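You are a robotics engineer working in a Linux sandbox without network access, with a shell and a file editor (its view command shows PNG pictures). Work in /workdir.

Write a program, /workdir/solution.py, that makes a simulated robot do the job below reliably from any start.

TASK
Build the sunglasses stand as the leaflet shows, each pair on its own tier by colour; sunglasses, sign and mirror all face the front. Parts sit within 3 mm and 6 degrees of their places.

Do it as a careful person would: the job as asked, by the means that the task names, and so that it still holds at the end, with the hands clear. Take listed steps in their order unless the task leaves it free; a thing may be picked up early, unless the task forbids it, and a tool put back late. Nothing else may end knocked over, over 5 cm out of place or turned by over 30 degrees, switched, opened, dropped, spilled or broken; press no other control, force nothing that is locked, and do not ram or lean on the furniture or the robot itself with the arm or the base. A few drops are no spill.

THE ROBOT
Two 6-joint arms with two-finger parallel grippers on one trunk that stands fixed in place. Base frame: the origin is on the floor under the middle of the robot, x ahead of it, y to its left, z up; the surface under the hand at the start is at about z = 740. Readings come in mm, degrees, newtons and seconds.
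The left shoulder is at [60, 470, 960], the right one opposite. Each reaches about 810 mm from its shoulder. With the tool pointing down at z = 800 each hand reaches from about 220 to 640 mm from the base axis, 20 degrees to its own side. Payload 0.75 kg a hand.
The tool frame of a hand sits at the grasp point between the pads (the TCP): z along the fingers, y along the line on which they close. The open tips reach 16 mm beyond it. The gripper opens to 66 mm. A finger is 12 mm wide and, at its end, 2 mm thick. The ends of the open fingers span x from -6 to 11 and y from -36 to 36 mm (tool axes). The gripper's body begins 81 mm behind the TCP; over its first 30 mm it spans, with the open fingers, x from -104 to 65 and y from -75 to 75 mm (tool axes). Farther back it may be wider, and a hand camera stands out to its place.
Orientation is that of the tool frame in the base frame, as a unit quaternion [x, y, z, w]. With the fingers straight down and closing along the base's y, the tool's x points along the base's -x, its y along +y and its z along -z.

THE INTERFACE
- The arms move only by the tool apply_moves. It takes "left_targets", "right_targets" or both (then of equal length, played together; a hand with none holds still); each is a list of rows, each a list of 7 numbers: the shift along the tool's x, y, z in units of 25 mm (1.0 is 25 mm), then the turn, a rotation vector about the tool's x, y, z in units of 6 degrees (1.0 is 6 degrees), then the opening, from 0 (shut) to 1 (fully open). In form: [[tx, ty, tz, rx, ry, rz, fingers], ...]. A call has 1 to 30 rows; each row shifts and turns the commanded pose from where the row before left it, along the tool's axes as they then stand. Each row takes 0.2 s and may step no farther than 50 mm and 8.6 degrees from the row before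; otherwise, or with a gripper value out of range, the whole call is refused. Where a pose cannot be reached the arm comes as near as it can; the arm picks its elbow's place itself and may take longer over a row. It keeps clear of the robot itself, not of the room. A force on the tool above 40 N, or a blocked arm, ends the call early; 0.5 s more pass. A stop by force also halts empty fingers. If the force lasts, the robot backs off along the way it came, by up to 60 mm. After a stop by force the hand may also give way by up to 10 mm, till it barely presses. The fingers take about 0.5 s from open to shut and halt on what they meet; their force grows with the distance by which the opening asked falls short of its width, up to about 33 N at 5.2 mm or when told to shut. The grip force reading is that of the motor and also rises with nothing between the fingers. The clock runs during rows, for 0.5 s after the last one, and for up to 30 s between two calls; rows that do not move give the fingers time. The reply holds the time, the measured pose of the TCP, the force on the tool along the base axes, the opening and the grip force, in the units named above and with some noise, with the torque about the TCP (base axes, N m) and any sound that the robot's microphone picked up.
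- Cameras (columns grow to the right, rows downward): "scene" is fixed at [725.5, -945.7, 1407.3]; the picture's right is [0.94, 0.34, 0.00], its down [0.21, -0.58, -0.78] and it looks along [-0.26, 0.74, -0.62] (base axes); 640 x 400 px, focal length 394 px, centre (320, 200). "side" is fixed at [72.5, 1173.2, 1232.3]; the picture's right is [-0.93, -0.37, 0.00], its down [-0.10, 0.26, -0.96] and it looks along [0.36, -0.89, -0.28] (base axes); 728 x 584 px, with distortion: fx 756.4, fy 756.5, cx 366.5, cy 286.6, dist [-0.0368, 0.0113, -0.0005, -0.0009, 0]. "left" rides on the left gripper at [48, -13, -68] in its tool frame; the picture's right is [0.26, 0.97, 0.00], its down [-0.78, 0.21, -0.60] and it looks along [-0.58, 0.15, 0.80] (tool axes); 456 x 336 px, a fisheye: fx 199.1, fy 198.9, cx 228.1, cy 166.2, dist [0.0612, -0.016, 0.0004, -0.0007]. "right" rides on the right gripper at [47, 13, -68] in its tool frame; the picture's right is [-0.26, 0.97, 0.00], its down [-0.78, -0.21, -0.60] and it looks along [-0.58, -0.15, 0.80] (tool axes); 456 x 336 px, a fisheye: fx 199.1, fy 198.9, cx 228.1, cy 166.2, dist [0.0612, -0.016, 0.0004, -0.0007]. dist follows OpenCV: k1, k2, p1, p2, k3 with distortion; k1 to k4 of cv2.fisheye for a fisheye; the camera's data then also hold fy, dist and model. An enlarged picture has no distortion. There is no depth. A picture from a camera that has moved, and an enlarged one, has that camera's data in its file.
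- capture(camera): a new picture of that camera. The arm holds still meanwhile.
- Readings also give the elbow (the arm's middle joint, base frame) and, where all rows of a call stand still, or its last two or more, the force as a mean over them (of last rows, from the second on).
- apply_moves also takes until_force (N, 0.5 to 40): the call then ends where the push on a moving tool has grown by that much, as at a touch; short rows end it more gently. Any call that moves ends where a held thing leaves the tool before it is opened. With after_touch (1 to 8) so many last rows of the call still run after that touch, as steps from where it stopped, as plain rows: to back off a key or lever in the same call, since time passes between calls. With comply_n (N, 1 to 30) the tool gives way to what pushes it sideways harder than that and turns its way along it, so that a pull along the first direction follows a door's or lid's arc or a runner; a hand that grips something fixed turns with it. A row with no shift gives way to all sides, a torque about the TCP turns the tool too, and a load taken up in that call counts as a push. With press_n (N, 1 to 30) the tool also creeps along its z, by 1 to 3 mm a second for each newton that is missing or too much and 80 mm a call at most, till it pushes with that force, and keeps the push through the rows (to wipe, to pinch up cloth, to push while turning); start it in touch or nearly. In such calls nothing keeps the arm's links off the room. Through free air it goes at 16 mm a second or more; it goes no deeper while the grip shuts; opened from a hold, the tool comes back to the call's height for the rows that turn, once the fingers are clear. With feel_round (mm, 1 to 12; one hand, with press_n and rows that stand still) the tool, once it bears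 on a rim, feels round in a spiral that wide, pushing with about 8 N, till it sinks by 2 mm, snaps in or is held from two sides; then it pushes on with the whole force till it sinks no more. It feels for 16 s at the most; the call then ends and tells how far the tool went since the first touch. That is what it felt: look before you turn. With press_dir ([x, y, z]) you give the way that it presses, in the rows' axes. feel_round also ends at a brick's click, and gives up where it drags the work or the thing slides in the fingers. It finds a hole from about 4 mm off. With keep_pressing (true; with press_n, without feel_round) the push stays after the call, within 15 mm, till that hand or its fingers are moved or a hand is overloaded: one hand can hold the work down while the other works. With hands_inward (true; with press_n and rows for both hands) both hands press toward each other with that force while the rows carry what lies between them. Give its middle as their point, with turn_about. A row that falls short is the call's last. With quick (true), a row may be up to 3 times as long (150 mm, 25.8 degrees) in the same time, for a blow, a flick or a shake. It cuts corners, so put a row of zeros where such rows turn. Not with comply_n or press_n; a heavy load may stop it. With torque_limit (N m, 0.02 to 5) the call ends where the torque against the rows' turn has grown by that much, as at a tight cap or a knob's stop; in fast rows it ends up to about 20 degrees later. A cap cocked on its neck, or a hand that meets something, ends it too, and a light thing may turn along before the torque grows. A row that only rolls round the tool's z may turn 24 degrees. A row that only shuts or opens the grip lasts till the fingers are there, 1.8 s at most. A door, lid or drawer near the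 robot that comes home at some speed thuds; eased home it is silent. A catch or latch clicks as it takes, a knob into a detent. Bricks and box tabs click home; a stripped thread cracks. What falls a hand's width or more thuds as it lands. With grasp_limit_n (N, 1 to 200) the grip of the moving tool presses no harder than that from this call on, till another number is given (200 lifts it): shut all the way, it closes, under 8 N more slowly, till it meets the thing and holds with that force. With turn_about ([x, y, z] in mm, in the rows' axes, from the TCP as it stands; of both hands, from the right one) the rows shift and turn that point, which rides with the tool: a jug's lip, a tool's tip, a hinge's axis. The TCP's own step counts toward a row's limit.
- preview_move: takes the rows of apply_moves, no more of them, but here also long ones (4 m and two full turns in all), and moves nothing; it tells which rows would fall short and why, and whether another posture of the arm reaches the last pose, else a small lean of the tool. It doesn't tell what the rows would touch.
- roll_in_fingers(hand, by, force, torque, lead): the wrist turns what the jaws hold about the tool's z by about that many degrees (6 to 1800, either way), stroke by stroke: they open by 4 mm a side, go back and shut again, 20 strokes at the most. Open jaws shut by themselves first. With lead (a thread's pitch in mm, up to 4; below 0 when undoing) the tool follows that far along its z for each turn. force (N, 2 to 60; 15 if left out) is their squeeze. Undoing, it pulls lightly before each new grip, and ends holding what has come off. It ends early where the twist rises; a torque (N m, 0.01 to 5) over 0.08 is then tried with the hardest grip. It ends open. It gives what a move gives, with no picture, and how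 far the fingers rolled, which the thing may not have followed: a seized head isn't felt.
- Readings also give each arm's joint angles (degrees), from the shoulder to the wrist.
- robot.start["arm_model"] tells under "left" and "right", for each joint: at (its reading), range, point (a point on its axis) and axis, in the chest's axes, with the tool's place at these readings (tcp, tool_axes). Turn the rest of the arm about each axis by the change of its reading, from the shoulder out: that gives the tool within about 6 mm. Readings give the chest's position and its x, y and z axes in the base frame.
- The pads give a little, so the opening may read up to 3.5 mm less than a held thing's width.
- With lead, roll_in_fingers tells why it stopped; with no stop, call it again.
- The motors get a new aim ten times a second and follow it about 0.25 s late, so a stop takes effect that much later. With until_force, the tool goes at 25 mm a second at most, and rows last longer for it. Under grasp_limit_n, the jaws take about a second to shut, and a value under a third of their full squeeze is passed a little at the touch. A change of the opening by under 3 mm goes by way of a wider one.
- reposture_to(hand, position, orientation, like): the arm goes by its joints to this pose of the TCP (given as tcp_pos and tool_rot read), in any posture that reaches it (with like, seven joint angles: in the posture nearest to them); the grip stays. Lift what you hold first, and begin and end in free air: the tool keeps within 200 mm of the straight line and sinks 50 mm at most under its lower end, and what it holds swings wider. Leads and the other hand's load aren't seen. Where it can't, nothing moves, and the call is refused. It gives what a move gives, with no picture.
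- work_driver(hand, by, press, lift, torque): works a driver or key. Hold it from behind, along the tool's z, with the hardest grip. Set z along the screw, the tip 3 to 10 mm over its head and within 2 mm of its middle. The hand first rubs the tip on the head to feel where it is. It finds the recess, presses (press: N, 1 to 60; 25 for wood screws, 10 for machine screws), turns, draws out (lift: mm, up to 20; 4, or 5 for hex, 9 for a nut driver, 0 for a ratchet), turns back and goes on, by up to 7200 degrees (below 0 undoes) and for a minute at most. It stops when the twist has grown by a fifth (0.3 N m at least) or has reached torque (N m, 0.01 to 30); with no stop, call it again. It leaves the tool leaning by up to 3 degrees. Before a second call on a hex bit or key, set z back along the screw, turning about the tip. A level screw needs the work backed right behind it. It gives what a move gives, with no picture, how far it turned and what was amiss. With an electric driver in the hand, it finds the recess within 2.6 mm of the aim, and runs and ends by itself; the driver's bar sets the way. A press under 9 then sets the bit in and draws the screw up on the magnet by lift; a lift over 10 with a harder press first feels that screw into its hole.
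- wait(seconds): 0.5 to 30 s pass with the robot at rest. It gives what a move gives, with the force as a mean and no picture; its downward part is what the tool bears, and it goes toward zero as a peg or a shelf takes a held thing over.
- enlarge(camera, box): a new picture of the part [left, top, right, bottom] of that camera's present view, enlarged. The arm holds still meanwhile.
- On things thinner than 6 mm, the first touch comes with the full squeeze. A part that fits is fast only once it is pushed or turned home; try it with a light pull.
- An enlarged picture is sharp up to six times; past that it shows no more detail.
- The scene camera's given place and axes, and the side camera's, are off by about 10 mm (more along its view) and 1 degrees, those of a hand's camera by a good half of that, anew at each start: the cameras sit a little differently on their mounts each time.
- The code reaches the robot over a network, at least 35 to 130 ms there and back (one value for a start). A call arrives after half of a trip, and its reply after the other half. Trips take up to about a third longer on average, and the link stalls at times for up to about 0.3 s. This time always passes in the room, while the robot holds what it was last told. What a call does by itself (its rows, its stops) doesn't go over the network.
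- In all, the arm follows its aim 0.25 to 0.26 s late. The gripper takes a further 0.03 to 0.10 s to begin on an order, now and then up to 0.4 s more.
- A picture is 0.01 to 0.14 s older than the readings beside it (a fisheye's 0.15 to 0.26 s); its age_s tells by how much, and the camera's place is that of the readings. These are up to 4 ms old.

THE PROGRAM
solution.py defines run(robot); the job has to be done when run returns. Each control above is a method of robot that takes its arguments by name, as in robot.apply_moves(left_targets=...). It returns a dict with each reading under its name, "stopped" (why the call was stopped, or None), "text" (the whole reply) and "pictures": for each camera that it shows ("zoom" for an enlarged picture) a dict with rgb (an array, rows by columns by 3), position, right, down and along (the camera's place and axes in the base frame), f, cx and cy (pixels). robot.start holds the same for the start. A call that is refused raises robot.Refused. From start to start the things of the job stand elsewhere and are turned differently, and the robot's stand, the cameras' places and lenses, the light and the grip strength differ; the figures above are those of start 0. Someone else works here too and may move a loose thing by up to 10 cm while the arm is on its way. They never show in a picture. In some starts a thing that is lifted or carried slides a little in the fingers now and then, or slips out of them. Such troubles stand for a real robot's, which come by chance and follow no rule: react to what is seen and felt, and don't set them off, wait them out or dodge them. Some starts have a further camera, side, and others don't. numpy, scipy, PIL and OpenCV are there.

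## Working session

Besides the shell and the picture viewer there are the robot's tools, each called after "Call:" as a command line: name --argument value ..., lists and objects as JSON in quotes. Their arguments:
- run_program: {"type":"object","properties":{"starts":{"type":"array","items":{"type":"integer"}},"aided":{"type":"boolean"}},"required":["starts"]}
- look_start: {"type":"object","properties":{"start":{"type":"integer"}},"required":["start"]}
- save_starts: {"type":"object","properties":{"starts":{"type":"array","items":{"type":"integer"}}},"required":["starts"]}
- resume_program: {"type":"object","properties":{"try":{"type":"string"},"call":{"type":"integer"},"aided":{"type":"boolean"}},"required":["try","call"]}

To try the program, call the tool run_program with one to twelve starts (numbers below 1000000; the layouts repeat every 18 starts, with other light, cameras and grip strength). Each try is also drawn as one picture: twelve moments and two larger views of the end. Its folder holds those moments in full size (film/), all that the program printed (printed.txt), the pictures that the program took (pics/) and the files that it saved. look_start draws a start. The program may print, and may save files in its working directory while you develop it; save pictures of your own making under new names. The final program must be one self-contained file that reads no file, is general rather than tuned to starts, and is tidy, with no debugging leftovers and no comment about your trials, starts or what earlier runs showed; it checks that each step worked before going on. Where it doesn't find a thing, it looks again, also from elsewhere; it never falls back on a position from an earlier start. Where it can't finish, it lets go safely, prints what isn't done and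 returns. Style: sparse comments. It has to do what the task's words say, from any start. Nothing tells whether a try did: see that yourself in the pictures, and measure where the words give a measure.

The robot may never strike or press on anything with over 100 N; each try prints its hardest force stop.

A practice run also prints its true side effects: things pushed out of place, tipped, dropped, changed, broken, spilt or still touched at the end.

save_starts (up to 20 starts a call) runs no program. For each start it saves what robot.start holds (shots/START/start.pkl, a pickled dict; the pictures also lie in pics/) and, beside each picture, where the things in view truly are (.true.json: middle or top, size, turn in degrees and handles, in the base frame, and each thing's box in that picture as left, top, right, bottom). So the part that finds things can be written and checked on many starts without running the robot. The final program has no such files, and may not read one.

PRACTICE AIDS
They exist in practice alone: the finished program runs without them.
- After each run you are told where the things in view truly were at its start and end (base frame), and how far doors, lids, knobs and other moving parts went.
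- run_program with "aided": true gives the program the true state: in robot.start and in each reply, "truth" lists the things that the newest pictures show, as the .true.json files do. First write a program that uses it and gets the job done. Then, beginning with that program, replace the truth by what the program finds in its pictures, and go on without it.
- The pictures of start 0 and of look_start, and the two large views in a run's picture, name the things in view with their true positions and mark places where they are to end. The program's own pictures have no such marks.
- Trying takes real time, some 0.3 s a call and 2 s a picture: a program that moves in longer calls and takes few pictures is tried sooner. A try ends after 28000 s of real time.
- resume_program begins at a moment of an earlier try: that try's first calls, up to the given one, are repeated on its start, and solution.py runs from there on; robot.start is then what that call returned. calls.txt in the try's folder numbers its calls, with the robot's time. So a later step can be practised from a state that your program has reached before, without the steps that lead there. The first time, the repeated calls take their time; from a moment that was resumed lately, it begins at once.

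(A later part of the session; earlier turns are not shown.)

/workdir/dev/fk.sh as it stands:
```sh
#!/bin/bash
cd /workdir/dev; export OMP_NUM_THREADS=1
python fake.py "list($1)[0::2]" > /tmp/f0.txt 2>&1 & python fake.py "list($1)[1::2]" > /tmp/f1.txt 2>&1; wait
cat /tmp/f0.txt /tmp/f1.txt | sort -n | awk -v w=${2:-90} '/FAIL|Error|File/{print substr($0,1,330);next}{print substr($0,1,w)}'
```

```bash
cd /workdir; cp -r src bak_ctx12a; dev/fk.sh "range(100,122)" 130
```

```text
100 cpu 46 robot 1143 picks 27 [330.  -2.]   (teL0) (poL18) (poL0) plR0 siL0 beR9 tbR0 (gbR27s) gbR0 yeL0 poL0 beR0 tbR36 (gbR36s)
101 cpu 40 robot 1010 picks 22 [348. -32.]   (poR0) (teL0) plR9 siL18 beR0 tbR0 gbR9 yeL9 poR0 beR0 tbR0 gbR27 teL-18 poL18 beR9 t
102 cpu 35 robot 988 picks 23 [378. -80.]   (gbR0) plR27 siL18 beR0 tbR0 gbR0 yeL18 poR0 beR0 (tbR45s) tbR9 gbR45 teL18 poL27 beR9
103 cpu 42 robot 1029 picks 23 [348.  10.]   (poR0) (teL0) (poR0) plR18 siL0 beR0 tbR0 gbR18 yeL0 poR0 beR0 tbR0 gbR36 teL9 poR0 b
104 cpu 40 robot 1029 picks 23 [348.  10.]   (poR-18) (poR0) plL18 siL9 beR0 tbR0 gbR0 yeL0 poR0 beR0 tbR0 gbR27 teL-9 poL9 beR18 
105 cpu 48 robot 1086 picks 25 [348. 100.]   (teL0) (poR0) (piL0) (poL18) plR27 plL0 siL0 beR18 tbR9 gbR27 yeL0 poL18 beR27 tbR18 
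106 cpu 35 robot 727 picks 18 [348.  10.] FAIL the grooved bar is out of reach {'the grooved bar is out of reach'} (poL0) (teL0) plR0 siL-27 beR0 tbR18 gbR0 yeL9 poL0 beR9 tbR27 gbR9 (teL9) teL27 poL0 beR18 (tbR45s) tbR36 ! ! ! ! ! ! ! !
107 cpu 38 robot 1004 picks 24 [ 348. -110.]   siL0 plR0 siL27 beR0 tbR0 gbR0 yeL27 poR0 beR0 tbR36 gbR18 teR0 poL27 beR0 (tbR36s)
108 cpu 41 robot 1072 picks 25 [360. -32.]   (poL0) (teL0) plR0 siL18 beR0 tbR0 gbR0 yeL9 poL0 beR18 tbR0 gbR27 teL18 poR9 beR0 (t
109 cpu 34 robot 977 picks 22 [348. -80.]   (poR0) (poR0) plR0 siL0 beR0 tbR0 gbR0 yeL9 poR0 beR0 tbR0 gbR0 teL18 poR0 beR27 (tbR3
110 cpu 48 robot 1327 picks 31 [468. 190.]   (teL0) (piL0) plL18 siL0 beL-27 (tbR0) tbL27 (gbR0) gbL27 yeL9 poL0 (beR0) beL18 (tbR
111 cpu 34 robot 1032 picks 23 [348. -20.]   (poR9) (poR0) (poR0) plR27 siL0 beR0 tbR9 gbR18 yeL0 poR0 beR0 tbR-18 gbR36 teL0 poR9
112 cpu 33 robot 1040 picks 23 [330. -20.]   (poR0) plR9 siL-27 beR0 tbR18 gbR9 yeL18 poL0 beR0 tbR27 (gbR36s) gbR0 teL27 poR0 beR
113 cpu 27 robot 977 picks 22 [ 409. -124.]   (poR0) siL27 beR0 tbR0 gbR0 yeL36 poR0 beR0 tbR0 gbR0 teR-9 poR0 (beR36s) beR0 tbR36
114 cpu 37 robot 1034 picks 24 [378. -20.]   (teL0) (poR-18) plR0 siL0 beR0 tbR9 gbR0 yeL0 poR0 beR9 (tbR36s) tbR9 gbR18 teL0 poR1
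115 cpu 35 robot 1016 picks 23 [348.  40.]   (teL0) (poL0) (piL0) plR18 siL0 beR9 tbR0 gbR9 yeL0 poL0 beR-9 tbR-9 gbR9 teL0 poL0 b
116 cpu 50 robot 1151 picks 27 [336. -14.]   (poR0) (teL0) (poR0) plR0 plR0 siL27 beR0 tbR18 gbR0 yeL18 poR0 beR0 tbR27 (caR-9) (g
117 cpu 39 robot 1052 picks 24 [330. -32.]   (beR0) (poL0) (poL0) (beR0) plL9 siL-27 beR0 tbR18 gbR0 yeL18 poL0 beR0 tbR27 gbR9 te
118 cpu 41 robot 1107 picks 26 [348. -32.]   siL9 (teL0) (poR0) (poR0) plR0 siL18 beR0 tbR0 gbR18 yeL9 poR0 beR0 tbR0 gbR36 teL18 
119 cpu 34 robot 614 picks 15 [348. -50.] FAIL the grooved bar is out of reach {'the grooved bar is out of reach'} plR9 siL0 beR0 tbR0 gbR9 yeL0 poL27 beR0 tbR9 (gbR36s) gbR0 teL9 poL27 beR0 tbR36 ! ! ! ! ! ! ! !
120 cpu 40 robot 1081 picks 25 [330.  10.]   (poR0) (poL0) (teL0) plR0 siL18 beR0 tbR-27 gbR0 yeL0 poL0 beR9 tbR45 PASS tbL-27 gbR
121 cpu 33 robot 1006 picks 22 [330.  10.]   (poL0) plR0 siL0 beR0 tbR0 gbR9 yeL0 poL0 beR0 tbR36 gbR36 teL0 poR27 beR9 (tbR-45s) 
```

```bash
cd /workdir; cat src/g_plan.py src/j_job.py
```

```text
from f_world import *  #D

# ---------------------------------------------------------------- room to move

FINGER = np.array([[x, y, z, r] for z, y, r, xs in (
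    (14.5, 1.2, 1.5, (0, 3.3, 6.7)), (9, 2.9, 2.8, (-1.5, 3, 7.5)), (1, 4.9, 4, (-3, 2.5, 7.5)),
    (-10, 7.8, 6, (-5.5, 1.5, 8)), (-24, 11, 9.5, (-8, 8)), (-42, 13, 13, (-11, 10)), (-62, 13, 15, (-13, 12)))
    for x in xs])
BODY = np.array([[x, y, -98, 18] for x in (-14, 14) for y in (-60, -30, 0, 30, 60)] + [
    [-80, -16, -130, 30], [-80, 16, -130, 30], [-48, 0, -135, 22], [38, 0, -100, 12], [0, 0, -140, 35],
    [0, 0, -190, 40]])
ROOM = np.array([[0, 0, 500, 120, 600, 500], [0, 0, 455, 165, 520, 455], [0, 0, TABLE - 500, 2000, 2000, 500]])


def spheres(opening, arm=None, load=None):
    """The hand, and the corners and edges of what it carries, as spheres in the tool's frame."""
    finger = FINGER + [0, opening / 2, 0, 0]
    balls = [finger, finger * [1, -1, 1, 1], BODY, [[*app(arm.mount, [0, 0, -9]), 17] if arm else [53, 0, -75, 22]]]
    if load:
        shape, T = load
        points = np.r_[shape.corners[:24], shape.edges[::max(1, len(shape.edges) // 70), :3]]
        balls.append(np.c_[app(T, points), np.zeros(len(points))])
    return np.vstack(balls)


def limb(arm, q, balls):
    """The hand's spheres and the forearm's in the base frame, for each posture: middles and radii."""
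    _, places, _ = arm.chain(q + arm.error(q))
    forearm = np.linspace(places[..., 3, :], places[..., 2, :], 5, axis=-2)
    return np.concatenate([app(arm.tool(q), balls[:, :3]), forearm], -2), np.r_[balls[:, 3], [38] * 5]


class Obstacles:
    def __init__(self, things, balls=(np.zeros((0, 3)), []), room=ROOM):
        """From (shape, pose) pairs and spheres."""
        frames = [T @ shape.frames for shape, T in things]
        self.frames = inv(np.concatenate([pose(balls[0]), *frames, pose(room[:, :3])]))
        self.halves = np.concatenate([0 * balls[0], *(shape.halves for shape, T in things), room[:, 3:]])
        self.radii = np.pad(balls[1], (0, len(self.halves) - len(balls[1])))

    def distance(self, points, radii=0.0, table=True):
        """The least gap to any box, for each row of points."""
        middle = points.reshape(-1, 3).mean(0)
        reach = norm(points - middle, axis=-1).max() + np.max(radii) + 50 + self.radii
        near = norm(np.maximum(abs(app(self.frames, middle[None])[:, 0]) - self.halves, 0), axis=1) < reach
        near[-1] &= table
        gap, flat_points = np.full(points.size // 3, 100.0), points.reshape(-1, 3).T.astype(np.float32)
        for rows in np.array_split(np.flatnonzero(near), 1 + near.sum() * len(gap) // 300000):
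            frames, halves = self.frames[rows].astype(np.float32), self.halves[rows, :, None].astype(np.float32)
            out = abs(frames[:, :3, :3] @ flat_points + frames[:, :3, 3:]) - halves
            gaps = np.sqrt((np.maximum(out, 0) ** 2).sum(1)) + np.minimum(out.max(1), 0) - self.radii[rows, None]
            gap = np.minimum(gap, gaps.min(0, initial=100))
        return np.minimum((gap.reshape(points.shape[:-1]) - radii).min(-1), 50.0)

    def clearance(self, arm, q, balls, table=True):
        """The gap between the obstacles and the hand or forearm, for each posture."""
        return self.distance(*limb(arm, q, balls), table)


def reachable(arm, T):
    """The postures for these tool poses, and how much ease each has left (below 0: out of reach)."""
    q = arm.joints(T)
    apart = norm(T[..., :2, 3] - arm.shoulder[:2], axis=-1)
    return q, np.minimum(arm.ease(q), (apart - 190) / 3)


def route(arm, goal, obstacles, balls):
    """Joint waypoints to the goal that keep well clear of things, lifting or drawing back the hand as needed."""
    nodes = [arm.q, goal]
    for T in arm.tool(np.array(nodes)):
        inward = unit((arm.shoulder - T[:3, 3]) * [1, 1, 0])
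        shifts = [up * Z + back * inward for up, back in ((45, 0), (110, 0), (100, 60), (190, 110), (20, 130))]
        q, ease = reachable(arm, pose(shifts) @ T)
        nodes += list(q[ease > -4])
    nodes += [arm.home, np.r_[goal[0], arm.home[1:]], np.r_[arm.q[0], arm.home[1:]]]
    known = {}

    def length(i, j):
        return norm((nodes[i] - nodes[j]) * [1, 1, 1, 0.5, 0.5, 0.25]) + 6

    def risk(i, j):
        if (i, j) not in known:
            q = np.linspace(nodes[i], nodes[j], 3 + int(length(i, j) / 2.2))
            gap, tips = obstacles.clearance(arm, q, balls), arm.fk(q)[:, :3, 3]
            needed = np.minimum(22, np.min([g - 1 + 0.2 * norm(tips - p, axis=1) for g, p in ends], axis=0))
            known[i, j] = 12 * np.maximum(needed - gap, 0).max() + 1000 * (gap < np.minimum(needed - 2, 3)).any()
        return known[i, j]

    ends = list(zip(obstacles.clearance(arm, np.array(nodes[:2]), balls), arm.fk(np.array(nodes[:2]))[:, :3, 3]))
    paths = [(0, *via, 1) for n in range(3) for via in itertools.permutations(range(2, len(nodes)), n)]
    best, chosen = 1000, None
    for cost, path in sorted((sum(length(*leg) for leg in itertools.pairwise(path)), path) for path in paths):
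        for leg in itertools.pairwise(path):
            cost += risk(*leg) if cost < best else 0
        if cost < best:
            best, chosen = cost, path
    return chosen and [nodes[i] for i in chosen[1:]]


def pointing(yaw, tilt):
    """The tool's axes when it points down, leaning by tilt towards the heading yaw, with the camera trailing."""
    return spin(2, yaw) @ spin(1, -tilt) @ np.diag([-1.0, 1, -1])


def viewpoints(arm, target, distance, obstacles, balls, slope=0):
    """Postures from which the camera sees the target past the fingers, the steepest and easiest first."""
    turn, tilt, scale = lattice((0, -25, 25, -50, 50), (-10, 5, 20, 35, 50, 65), (1, 0.85, 1.2)).T
    R = pointing(heading(target - arm.shoulder) + turn, tilt)
    sight = unit([-0.24, 0.1 * arm.side, 1])
    T = pose(target - (R @ (arm.mount[:3, 3] + np.outer(distance * scale, sight))[..., None])[..., 0], R)
    q, ease = reachable(arm, T)
    cost = abs(tilt + 14 - slope) + 0.3 * abs(turn) + 100 * abs(scale - 1) + 3 * np.maximum(8 - ease, 0)
    for i in np.argsort(cost):
        if ease[i] > 0 and obstacles.clearance(arm, q[i:i + 1], balls)[0] > 25:
            yield cost[i], q[i]


# ---------------------------------------------------------------- grips

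ROUGH = 30


def pair(x, y, z, axis, width, cost=ROUGH):
    return [((x, y, z), axis, width, cost), ((-x, -y, z), axis, width, cost)]


def bar_pinches(high, end):
    return [((0, 0, high), Y, 24, 0), *pair(30, 0, high, Y, 24), *pair(end, 0, high, Y, 24, ROUGH + 10)]


def glasses_pinches(half):
    return [((0, 0, half + 8), Y, 6, 0), *pair(64, 0, half + 4, Y, 6),
            *(((x, y, half + 11), X, 3.2, ROUGH) for x in (-69.5, 69.5) for y in (30, 70))]


PINCHES = {  # where the pads meet the part, the axis along which they close, the width there, and a cost
    "plinth": [((0, 8, 30), X, 24, 0), ((0, 20, 50), X, 12, 25), ((0, 26, 62), Y, 22, 29),
               *(((0, 26, 60), spin(1, roll)[:, 0], 15, 40) for roll in (-18, 18))],
    "beam": [((0, 0, 7.5), X, 28, 0), ((0, 0, 19.5), Y, 48, 20), *pair(0, 42, 6.5, X, 28),
             *pair(8, 42, 6, Z, 12), *pair(-8, 42, 6, Z, 12), ((0, 0, 14), X, 28, ROUGH)],
    "temple bar": [*bar_pinches(7.5, 62), *pair(30, 0, 5, Z, 10), *pair(0, 7, 5, Z, 10),
                   *pair(79.5, 0, 17.6, X, 7, 150)],
    "grooved bar": [*bar_pinches(9, 50), *pair(30, 8, 7.5, Z, 15), *pair(-30, 8, 7.5, Z, 15), *pair(0, 8, 7.5, Z, 15)],
    "post": [((0, 0, 40), X, 24, 0), ((0, 0, 40), Y, 48, 6), ((0, 0, 74), X, 12, 20), ((0, 0, 74), Y, 22, 20),
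             ((0, 0, 15), X, 24, ROUGH), ((0, 0, 15), Y, 48, ROUGH)],
    "cap": [((0, 0, 40), Y, 37.7, 0), ((0, 0, 40), X, 51.7, 8), ((0, 0, 22), Y, 37.7, ROUGH),
            ((0, 0, 22), X, 51.7, ROUGH), *pair(10, 0, 26.7, Z, 53.5), *pair(0, 5, 26.7, Z, 53.5)],
    "sign": [((0, 0, 19), Y, 5, 0), *pair(31, 0, 17, Y, 5), ((0, 0, -2), Y, 5, ROUGH),
             *pair(26, 2.5, 9, Z, 38), *pair(-26, 2.5, 9, Z, 38)],
    "mirror": [((0, 0, 50), Y, 6.2, 0), *pair(36, 0, 46, Y, 6.2), *pair(38, 0, 22, Y, 6.2),
               *pair(0, 2.5, -6, X, 36), *pair(28, 2.5, 31, Z, 62), *pair(-28, 2.5, 31, Z, 62)],
    "yellow sunglasses": glasses_pinches(21.5), "teal sunglasses": glasses_pinches(21),
    "pink sunglasses": glasses_pinches(23)}


SKEWS = {"temple bar": {24: (20, 35, 44)}, "grooved bar": {24: (20, 35, 44)}, "beam": {28: (20, 35)},
         "post": {12: (20, 35), 24: (20,)}, "cap": {37.7: (20,)}}  # by the width between the pads


class Grips:
    """All the ways to hold one kind of part: tool poses in its frame, leaning about the line between the pads.
    A part far out may be met askew: the shutting fingers then turn it."""

    def __init__(self, kind):
        rows = []
        for (point, axis, width, cost), side, tilt in itertools.product(PINCHES[kind], (1, -1), range(-180, 180, 9)):
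            down = Y if axis is Z else unit(axis[2] * axis - Z)
            skews = SKEWS.get(kind, {}).get(width, ()) * (26 < abs(tilt) < 55)
            grip = pose(point, np.c_[np.cross(side * axis, down), side * axis, down] @ spin(1, tilt)) @ pose(-PINCH)
            for skew in (0, *skews, *np.negative(skews)):
                rows.append((about(point, skew) @ grip, grip, width, min(width + 14 + 0.75 * abs(skew), OPEN), skew,
                             cost + 1.5 * abs(skew)))
        columns = [np.array(column) for column in zip(*rows)]
        poses, openings = columns[0], columns[3]
        own, hands = Obstacles([(SHAPES[kind], np.eye(4))], room=ROOM[:0]), np.array([spheres(o) for o in openings])
        coming = behind(poses, np.array([[0], [15], [35]]))
        free = own.distance(app(coming, hands[..., :3]), hands[..., 3]).min(0) > 1
        self.poses, self.squared, self.widths, self.openings, self.skews, self.costs = (c[free] for c in columns)
        self.firm = (self.costs < ROUGH) & (self.skews == 0)
        lowest = (app(self.squared, hands[free, :, :3])[..., 2] - hands[free, :, 3]).min(1)
        self.upright = (self.squared[:, 2, 2] < -0.55) & (lowest > 0.5) & (kind not in SLOTS)
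        points, bodies = (app(self.poses, p[None]) for p in (PINCH, -120 * Z))
        crossed = abs(self.poses[:, :3, 1] @ self.poses[:, :3, 1].T) < 0.5
        apart = norm(points - points[:, 0], axis=2) > 20
        self.shareable = (crossed | apart) & (norm(bodies - bodies[:, 0], axis=2) > 195)


def access(arm, T, openings, obstacles, rise, margin=0, away=raised):
    """What it costs the open hand to go to each of these poses, as a rule from above (infinite where it cannot)."""
    cost, rows = np.full(len(T), np.inf), np.flatnonzero((T[:, 2, 2] < 0.2) & (abs(T[:, 2, 1]) < 0.5))
    q, ease = reachable(arm, away(T[rows], np.array([0, 0.25, 0.6, 1])[:, None] * rise))
    ease, tilt = ease.min(0), np.degrees(np.arctan2(T[rows, 2, 0], -T[rows, 2, 2]))
    usable = (ease > margin) & (abs(q[0] - q[-1]).max(1) < 50)
    for opening in set(openings[rows[usable]]):
        some, balls = usable & (openings[rows] == opening), spheres(opening, arm)
        height = (app(T[rows[some]], balls[:, :3])[..., 2] - balls[:, 3] * np.where(balls[:, 3] > 5, 1.25, 1)).min(1)
        some[some] = height > TABLE + 0.5 + margin / 2
        if some.any():
            gap = obstacles.clearance(arm, q[:, some], balls, False).min(0)
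            cost[rows[some]] = np.where(gap > 2 + margin / 2, 2.5 * np.maximum(12 - gap, 0), np.inf)
    cost[rows] += 1.5 * np.maximum(12 - ease, 0) + 8 * np.clip(4 - ease, 0, 4) + 0.12 * abs(tilt) + 0.1 * abs(tilt - 20)
    return cost
from i_join import *  #D

# ---------------------------------------------------------------- the job

RESTAGE, HANDOVER = 50, 110
OVERHANG = Shape().block(0, 30.5, 0, 60, 166, 145, 1, 1, ANY).done()  # where the tiers stand over the table


def stand_at(T):
    poses = [T]
    for _, parent, place, _ in STEPS[1:]:
        poses.append(poses[parent] @ pose(place))
    return [(SHAPES[step[0]], T) for step, T in zip(STEPS, poses)]


def turns(kind):
    return np.array([np.eye(4), HALF_TURN][:2 if SHAPES[kind].period == 180 else 1])


def track_between(start, end):
    n = 2 + int(norm((end - start)[:3, 3]) / 25)
    return pose(np.linspace(start[:3, 3], end[:3, 3], n), start[:3, :3])


def ferrying(site):
    """Whether the stand leaves free the stretch of table that both arms reach."""
    return norm(site[:2, 3] - [330, 0]) > 230


def detours(kind, placing, ferry):
    """What it costs each arm to get on from each grip: by setting the part down, and by passing it over."""
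    grips, onward = GRIPS[kind], placing
    for _ in range(3):
        taken = onward + np.where(grips.skews, np.inf, grips.costs)
        passed = np.array([np.where(grips.shareable, costs, np.inf).min(1) for costs in taken[::-1]]) + HANDOVER
        retaken = np.where(grips.upright, taken, np.inf).min(None if ferry else 1, keepdims=True)
        parked = np.where(grips.upright, retaken + RESTAGE, np.inf) + np.zeros((2, 1))
        onward = np.min([placing, parked, passed], 0)
    return parked, passed


class Job(Joiner):
    def __init__(self, robot):
        super().__init__(robot)
        self.site, self.mishaps = None, (Trouble, robot.Refused, ValueError)

    def loose(self, kind=None):
        return [p for p in self.parts if not p.built and p.kind in PINCHES and kind in (None, p.kind)]

    def fixtures(self, more=()):
        return Obstacles([(p.shape, p.T) for p in self.parts if p.kind in ("holder", "leaflet")] + [*more])

    def placing(self, kind, goal, obstacles, depth):
        """What each grip of each arm costs at the goal."""
        grips = GRIPS[kind]
        costs = [self.costs(kind, T, obstacles, depth + 30, grips.firm) for T in goal @ turns(kind)]
        return np.min(costs, 0) - grips.costs

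    def in_the_way(self, site):
        """The things that stand on the plinth's way to the site, too near it, or where the tiers will hang over."""
        plinth = self.the("plinth")

        def gap(part):
            local = app(inv(track_between(plinth.T, site)), app(part.T, part.shape.edges[::6, :3]))
            gaps = norm(np.maximum(abs(local[..., :2]) - [60, 86], 0), axis=-1)
            under = norm(np.maximum(abs(local[-1] - OVERHANG.centre) - OVERHANG.halves[0], 0), axis=-1).min()
            return min(gaps[1:].min() - 10, (gaps[-1] - np.where(local[-1, :, 2] > 40, 35, 0)).min(),
                       under - 18 * (part.kind in PINCHES))
        staying = norm((site - plinth.T)[:3, 3]) < 1
        return [part for part in self.parts if part is not plinth and gap(part) < (-9 if staying else 0)]

    def choose_site(self):
        """Where the stand is easiest to build. The plinth is too heavy to lift, so it keeps its heading."""
        here, fixtures, taking = self.the("plinth").T, self.fixtures(), {}
        for kind, grips in GRIPS.items():
            costs = np.array([self.costs(kind, part.T, fixtures, only=grips.upright | grips.firm)
< truncated lines 279-320 >
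...[reachable(arm, spots @ inv(part.T))[1] > 6]
        ahead = onward + grips.costs + 20 * (1 + grips.poses[:, 2, 2])
        ahead = np.min([np.where(reachable(self.arms[a], spots @ grips.poses[g])[1] > 8, ahead[a, g], np.inf)
                        for a in (0, 1) for g in np.argsort(ahead[a])[:12]], 0)
        outline = app(spots, part.shape.edges[::len(part.shape.edges) // 40, :3])
        room = np.where(outline[..., 0].min(1) > self.bounds[0][0], later.distance(outline, table=False), 0)
        if part.shuns:
            room[norm((spots - part.shuns.T)[:, :2, 3], axis=1) < 250] = 0
        bound = 0.02 * norm((spots - part.where())[:, :2, 3], axis=1) + np.where(room > 14, 0.8 * (50 - room), np.inf)
        bound -= 1.5 * np.minimum(self.within(outline), 0)
        best, chosen = np.inf, None
        for n, i in enumerate(np.argsort(bound + ahead)[:200]):
            cost = bound[i] + access(arm, (spots[i] @ inv(part.T))[None], np.array([arm.wide]), now, HOVER)[0]
            if cost < best and (n < 15 or chosen is None):
                retaking = self.costs(part.kind, raised(spots[i], TABLE - z), later, only=np.isfinite(onward))
                cost += (retaking + onward).min()
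                best, chosen = (cost, spots[i]) if cost < best else (best, chosen)
        if chosen is None:
            raise Trouble("there is no room to set the %s down" % part.kind)
        dbg.log("PARK", part.kind, chosen[:2, 3], round(best), self.within(app(chosen, part.shape.corners)).round(), app(chosen, part.shape.corners)[:, 1].max().round())  #D
        self.set_down(arm, chosen)

    def holding(self):
        """The arm that holds a part which can be set down, if any."""
        return next((arm for arm in self.arms if arm.held and GRIPS[arm.held.kind].upright[arm.grip]), None)

    def busy(self):
        """What it costs each arm to take hold of something."""
        return np.array([[np.inf if arm.held else 0] for arm in self.arms])

    def blockers(self, part, price, *spared):
        """The fewest loose parts that have to go for a fair price, which is reckoned without the parts it is given."""
        gone = [p for p in self.loose() if p is not part and p not in spared and p.kind in MOVABLE]
        fair = price(gone).min() + 2 * RESTAGE
        if np.isinf(fair):
            self.unsure += [part] * (part.kind in MOVABLE)
            raise Trouble("the %s is out of reach" % part.kind)
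        if price([]).min() < fair:
            return []
        for other in sorted(gone, key=lambda p: -norm((p.T - part.T)[:3, 3])):
            if price([p for p in gone if p is not other]).min() < fair:
                gone.remove(other)
        for other in gone:
            other.shuns = part
        dbg.log("BLOCKERS", part.kind, [p.kind for p in gone])  #D
        return gone

    def take(self, parts, onward=None, *spared):
        """Picks up the one of these parts that costs least, with what each grip costs afterwards, or one in its way."""
        def price(part, gone=()):
            ahead = np.where(GRIPS[part.kind].upright, 0, np.inf) if onward is None else onward
            costs = self.costs(part.kind, part.T, self.obstacles(part, *gone), only=np.isfinite(ahead))
            return costs + ahead + self.busy()
        part = min(parts, key=lambda p: min(price(p).min(), 1000 + price(p, self.loose()).min()))
        blockers = self.blockers(part, lambda gone: price(part, gone), *spared)
        if blockers:
            return self.take(blockers, None, part, *spared)
        costs = price(part) + 8 * self.setbacks * RNG.random(len(GRIPS[part.kind].costs))
        a, g = np.argwhere(costs == costs.min())[0]
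        self.pick(part, self.arms[a], g)

    def set_aside(self, parts):
        if not self.holding():
            self.take(parts)
        self.park(self.holding())

    def cut_off(self):
        """The loose parts that the growing stand would keep the hands from."""
        stand, kinds = stand_at(self.site), [step[0] for step in STEPS]

        def price(part, steps):
            return self.costs(part.kind, part.T, self.fixtures(stand[:steps]), only=GRIPS[part.kind].upright).min()
        return [part for part in self.loose() if part.kind not in SLOTS
                and price(part, len(kinds) - 1 - kinds[::-1].index(part.kind)) > price(part, len(self.stand)) + RESTAGE]

    def bring(self, kind, goal, depth):
        """Gets a part of this kind into a hand so that it can go to the goal; tells the arm and the part's turn."""
        grips, ferry = GRIPS[kind], ferrying(self.site)
        for _ in range(10):
            if (arm := self.holding()) and arm.held.kind != kind:
                self.park(arm)
                continue
            arm = next((arm for arm in self.arms if arm.held), None)
            if arm and arm.held.kind != kind:
                self.put_away(arm)
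                raise Trouble("a hand had to be freed for the %s" % kind)
            bare = self.placing(kind, goal, self.obstacles(*self.loose()), depth)

            def price(gone):
                costs = self.placing(kind, goal, self.obstacles(*gone), depth)
                return costs[np.isfinite(bare).any(1)].min(1, initial=np.inf).sum()
            if not arm and (blockers := self.blockers(self.stand[0], price)):
                self.take(blockers)
                self.park(self.holding())
                continue
            placing = self.placing(kind, goal, self.obstacles(), depth)
            parked, passed = detours(kind, placing, ferry)
            onward = np.min([placing, parked, passed], 0)
            if not (arm or self.loose(kind)):
                raise Trouble("the %s has gone" % kind)
            if not arm:
                self.take([part for part in self.loose(kind) if part.parent] or self.loose(kind), onward)
                continue
            a, g = self.arms.index(arm), arm.grip
            T = raised(goal, 2.5) @ turns(kind) @ inv(arm.held.T)
            direct = access(arm, T, np.full(len(T), arm.wide), self.obstacles(), depth + 30, -3)
            firm = grips.firm[g] and slip(inv(grips.squared[g]), arm.held.T)[0] < 10
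            if firm and direct.min() < min(parked[a, g], passed[a, g], 1000) + 20:
                return arm, turns(kind)[direct.argmin()]
            if parked[a, g] < passed[a, g]:
                self.park(arm, np.minimum(placing, passed))
            else:
                self.hand_over(arm, onward[1 - a] + grips.costs)
        raise Trouble("no way to bring the %s" % kind)

    def turn_holder(self):
        """Where the sign or the mirror is out of reach, the holder is turned and drawn in a little by the sign."""
        sign, holder, grips = self.the("sign"), self.the("holder"), GRIPS["sign"]
        others, apart = self.obstacles(sign), self.obstacles(*map(self.the, ("holder", *SLOTS)))

        def price(move):
            around = self.obstacles(*self.loose(), holder, more=[(SHAPES["holder"], move @ holder.T)])
            return sum(self.costs(kind, move @ self.the(kind).T, around, only=GRIPS[kind].firm).min() for kind in SLOTS)
        if price(np.eye(4)) < 75:
            return
        options, arm = [], min(self.arms, key=lambda arm: norm(arm.shoulder - sign.T[:3, 3]))
        for skew, far, turn in lattice((0, -10, 10, -20, 20), (0, 15, 30), (0, -45, 45)):
            turned = about(sign.T[:3, 3], skew)
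            move = pose(far * spin(2, heading(arm.shoulder - sign.T[:3, 3]) + turn)[:, 0]) @ turned
            cost = sum(access(arm, T @ sign.T @ grips.poses, grips.openings + 0.5 * abs(skew), others, HOVER)
                       for T in (turned, move)) + np.where(grips.firm, 0, np.inf)
            room = apart.distance(app(move @ holder.T, holder.shape.edges[:, :3]), table=False)
            total = price(move) + 0.3 * (cost.min() + far + abs(skew)) + 5 * max(5 - room, 0)
            options.append((total, cost.argmin(), move, skew))
        cost, g, move, skew = min(options, key=lambda option: option[0])
        dbg.log("HOLDER", price(np.eye(4)), cost, skew, (move @ holder.T - holder.T)[:2, 3])  #D
        if cost < price(np.eye(4)):
            self.drag(sign, arm, g, move @ sign.T, skew)

    def lay_plinth(self):
        plinth = self.the("plinth")

        def price(gone=()):
            costs = np.maximum.accumulate([self.costs("plinth", T, self.obstacles(plinth, *gone)) for T in track])
            return costs[1:] + 20 * np.arange(len(track) - 1)[::-1, None, None] + self.busy()
        self.site = self.choose_site()
        for _ in range(16):
            track = track_between(plinth.T, self.site)
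            if self.holding() or self.in_the_way(self.site):
                self.set_aside(self.in_the_way(self.site))
            elif norm((self.site - plinth.T)[:3, 3]) < 10:
                break
            elif blockers := self.blockers(plinth, price):
                self.set_aside(blockers)
            else:
                i, a, g = np.argwhere((costs := price()) == costs.min())[0]
                self.drag(plinth, self.arms[a], g, track[i + 1])
                self.site = self.choose_site()
        plinth.built, self.site = True, plinth.T
        self.stand.append(plinth)

    def add_part(self, kind, parent, place, depth):
        dbg.checkpoint(self, kind)  #D
        parent, plinth = self.stand[parent], self.stand[0]
        place = (np.eye(4) if parent.T[:3, 0] @ plinth.T[:3, 0] > 0 else HALF_TURN) @ pose(place)
        arm, turn = self.bring(kind, parent.T @ place, depth)
        self.insert(arm, parent, place @ turn, depth)

    def review(self):
        """Sunglasses may creep while the stand grows, so each pair is looked at once more; tells what is amiss."""
        faults = []
        for part in [part for part in self.stand[::-1] if "sunglasses" in part.kind]:
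            taps, seen = [], self.inspect(part)
            while seen and not seated(part, 5, 2.1) and len(taps) < 4 and self.reseat(part, aim := lead(taps)):
                seen = self.inspect(part)
                taps.append((aim, misfit(part)[:2]))
            if not (seen and seated(part, 5, 3)):
                faults.append("the %s do not lie right" % part.kind)
        return ", ".join(faults)

    def put_away(self, arm):
        """Lets go of the held part just over a free spot, however it is held."""
        part, obstacles = arm.held, self.obstacles()
        spots = lattice(range(320, 620, 20), range(-660, 500, 20), (TABLE,))
        down = pose(spots, pointing(heading(spots - arm.shoulder), 0))
        hang = max(TABLE - app(down[0] @ part.T, part.shape.corners)[:, 2].min(), 16)
        T = raised(down, hang + (12 if part.unseen else 4))
        q, ease = reachable(arm, T)
        square = app(T, part.shape.radius * lattice((-1, 0, 1), (-1, 0, 1), (0,)))
        room = np.min([obstacles.distance(square, 20, False), self.within(square),
                       obstacles.clearance(arm, q, self.hand(arm), False)], 0)
        T = T[np.where(ease > 8, 0.02 * norm((T - arm.tool())[:, :2, 3], axis=1) - room, np.inf).argmin()]
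        self.travel(arm, arm.joints(raised(T, 60)))
        self.reach(arm, T, 0.3)
        self.forget(part)
        arm.jaws(OPEN)
        self.lift(arm, 80)

    def look_again(self, arm):
        """Tells whether the held part shows against another background."""
        self.travel(arm, arm.home)
        arm.held.unseen = not self.find_in_hand(arm)
        return not arm.held.unseen

    def recover(self):
        """After a mishap: finds out what the hands hold, lifts them clear and looks for what is missing."""
        for arm in self.arms:
            if arm.held:
                arm.jaws(0)
                if arm.width < 1:
                    self.forget(arm.held)
            if self.obstacles().clearance(arm, arm.q[None], self.hand(arm))[0] < 25:
                self.back_off(arm)
            if arm.held and (self.setbacks == 5 or arm.held.unseen and not self.look_again(arm)):
                self.put_away(arm)
        if self.astray:
            self.find_stand()
            self.astray, self.site = False, self.stand[0].T
            if len(self.stand) == 1:
                self.stand.pop().built = False
        if self.setbacks == 3 and (arm := self.holding()):
            self.park(arm)

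    def back_off(self, arm):
        """Draws the hand away by the clearer way: straight up or, if it is empty, along the fingers."""
        def gap(away):
            q = arm.joints(away(arm.tool(), np.array([8, 16, 28, 45])))
            return self.obstacles().clearance(arm, q, self.hand(arm)).sum()
        away = raised if arm.held else max(raised, behind, key=gap)
        self.reach(arm, away(arm.tool(), 45), 0.3, partly=True)

    def advance(self):
        """Takes the next step of the leaflet."""
        if not self.stand:
            if not self.drawn & set(SLOTS):
                self.turn_holder()
            return self.lay_plinth()
        for _ in range(8):
            if any(arm.held for arm in self.arms) or not (parts := self.cut_off()):
                break
            self.set_aside(parts)
        self.add_part(*STEPS[len(self.stand)])

    def build(self):
        """Works through the job, recovering from setbacks; tells why it gave up, if it did."""
        while self.setbacks < 9:
            try:
                if self.setbacks:
                    self.recover()
                if not self.bounds:
                    self.survey()
                    dbg.save(self, "survey")  #D
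                    dbg.checkpoint(self, "start")  #D
                self.find_missing()
                if lacking := [kind for kind in PINCHES if self.missing(kind)]:
                    return "not found: " + ", ".join(lacking)
                if len(self.stand) == len(STEPS):
                    dbg.checkpoint(self, "review")  #D
                    return self.review()
                self.advance()
                self.setbacks = 0
            except self.mishaps as trouble:
                dbg.log("TROUBLE", trouble, "" if isinstance(trouble, Trouble) else dbg.trace())  #D
                self.setbacks, reason = self.setbacks + 1, str(trouble)
                print("Setback:", reason)
        return reason

    def withdraw(self):
        for arm in self.arms:
            try:
                if arm.held:
                    self.put_away(arm)
                if self.obstacles().clearance(arm, arm.q[None], self.hand(arm))[0] < 25:
                    self.back_off(arm)
                self.travel(arm, arm.home, False)
            except self.mishaps as trouble:
                print("While withdrawing:", trouble)


def run(robot):
    robot = dbg.Counted(robot)  #D
    job = Job(robot)
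    reason = job.build()
    job.withdraw()
    dbg.save(job)  #D
    if reason:
        left = ", ".join(step[0] for step in STEPS[len(job.stand):])
        print("Not done: %s. Still to fit: %s." % (reason, left or "nothing"))
```

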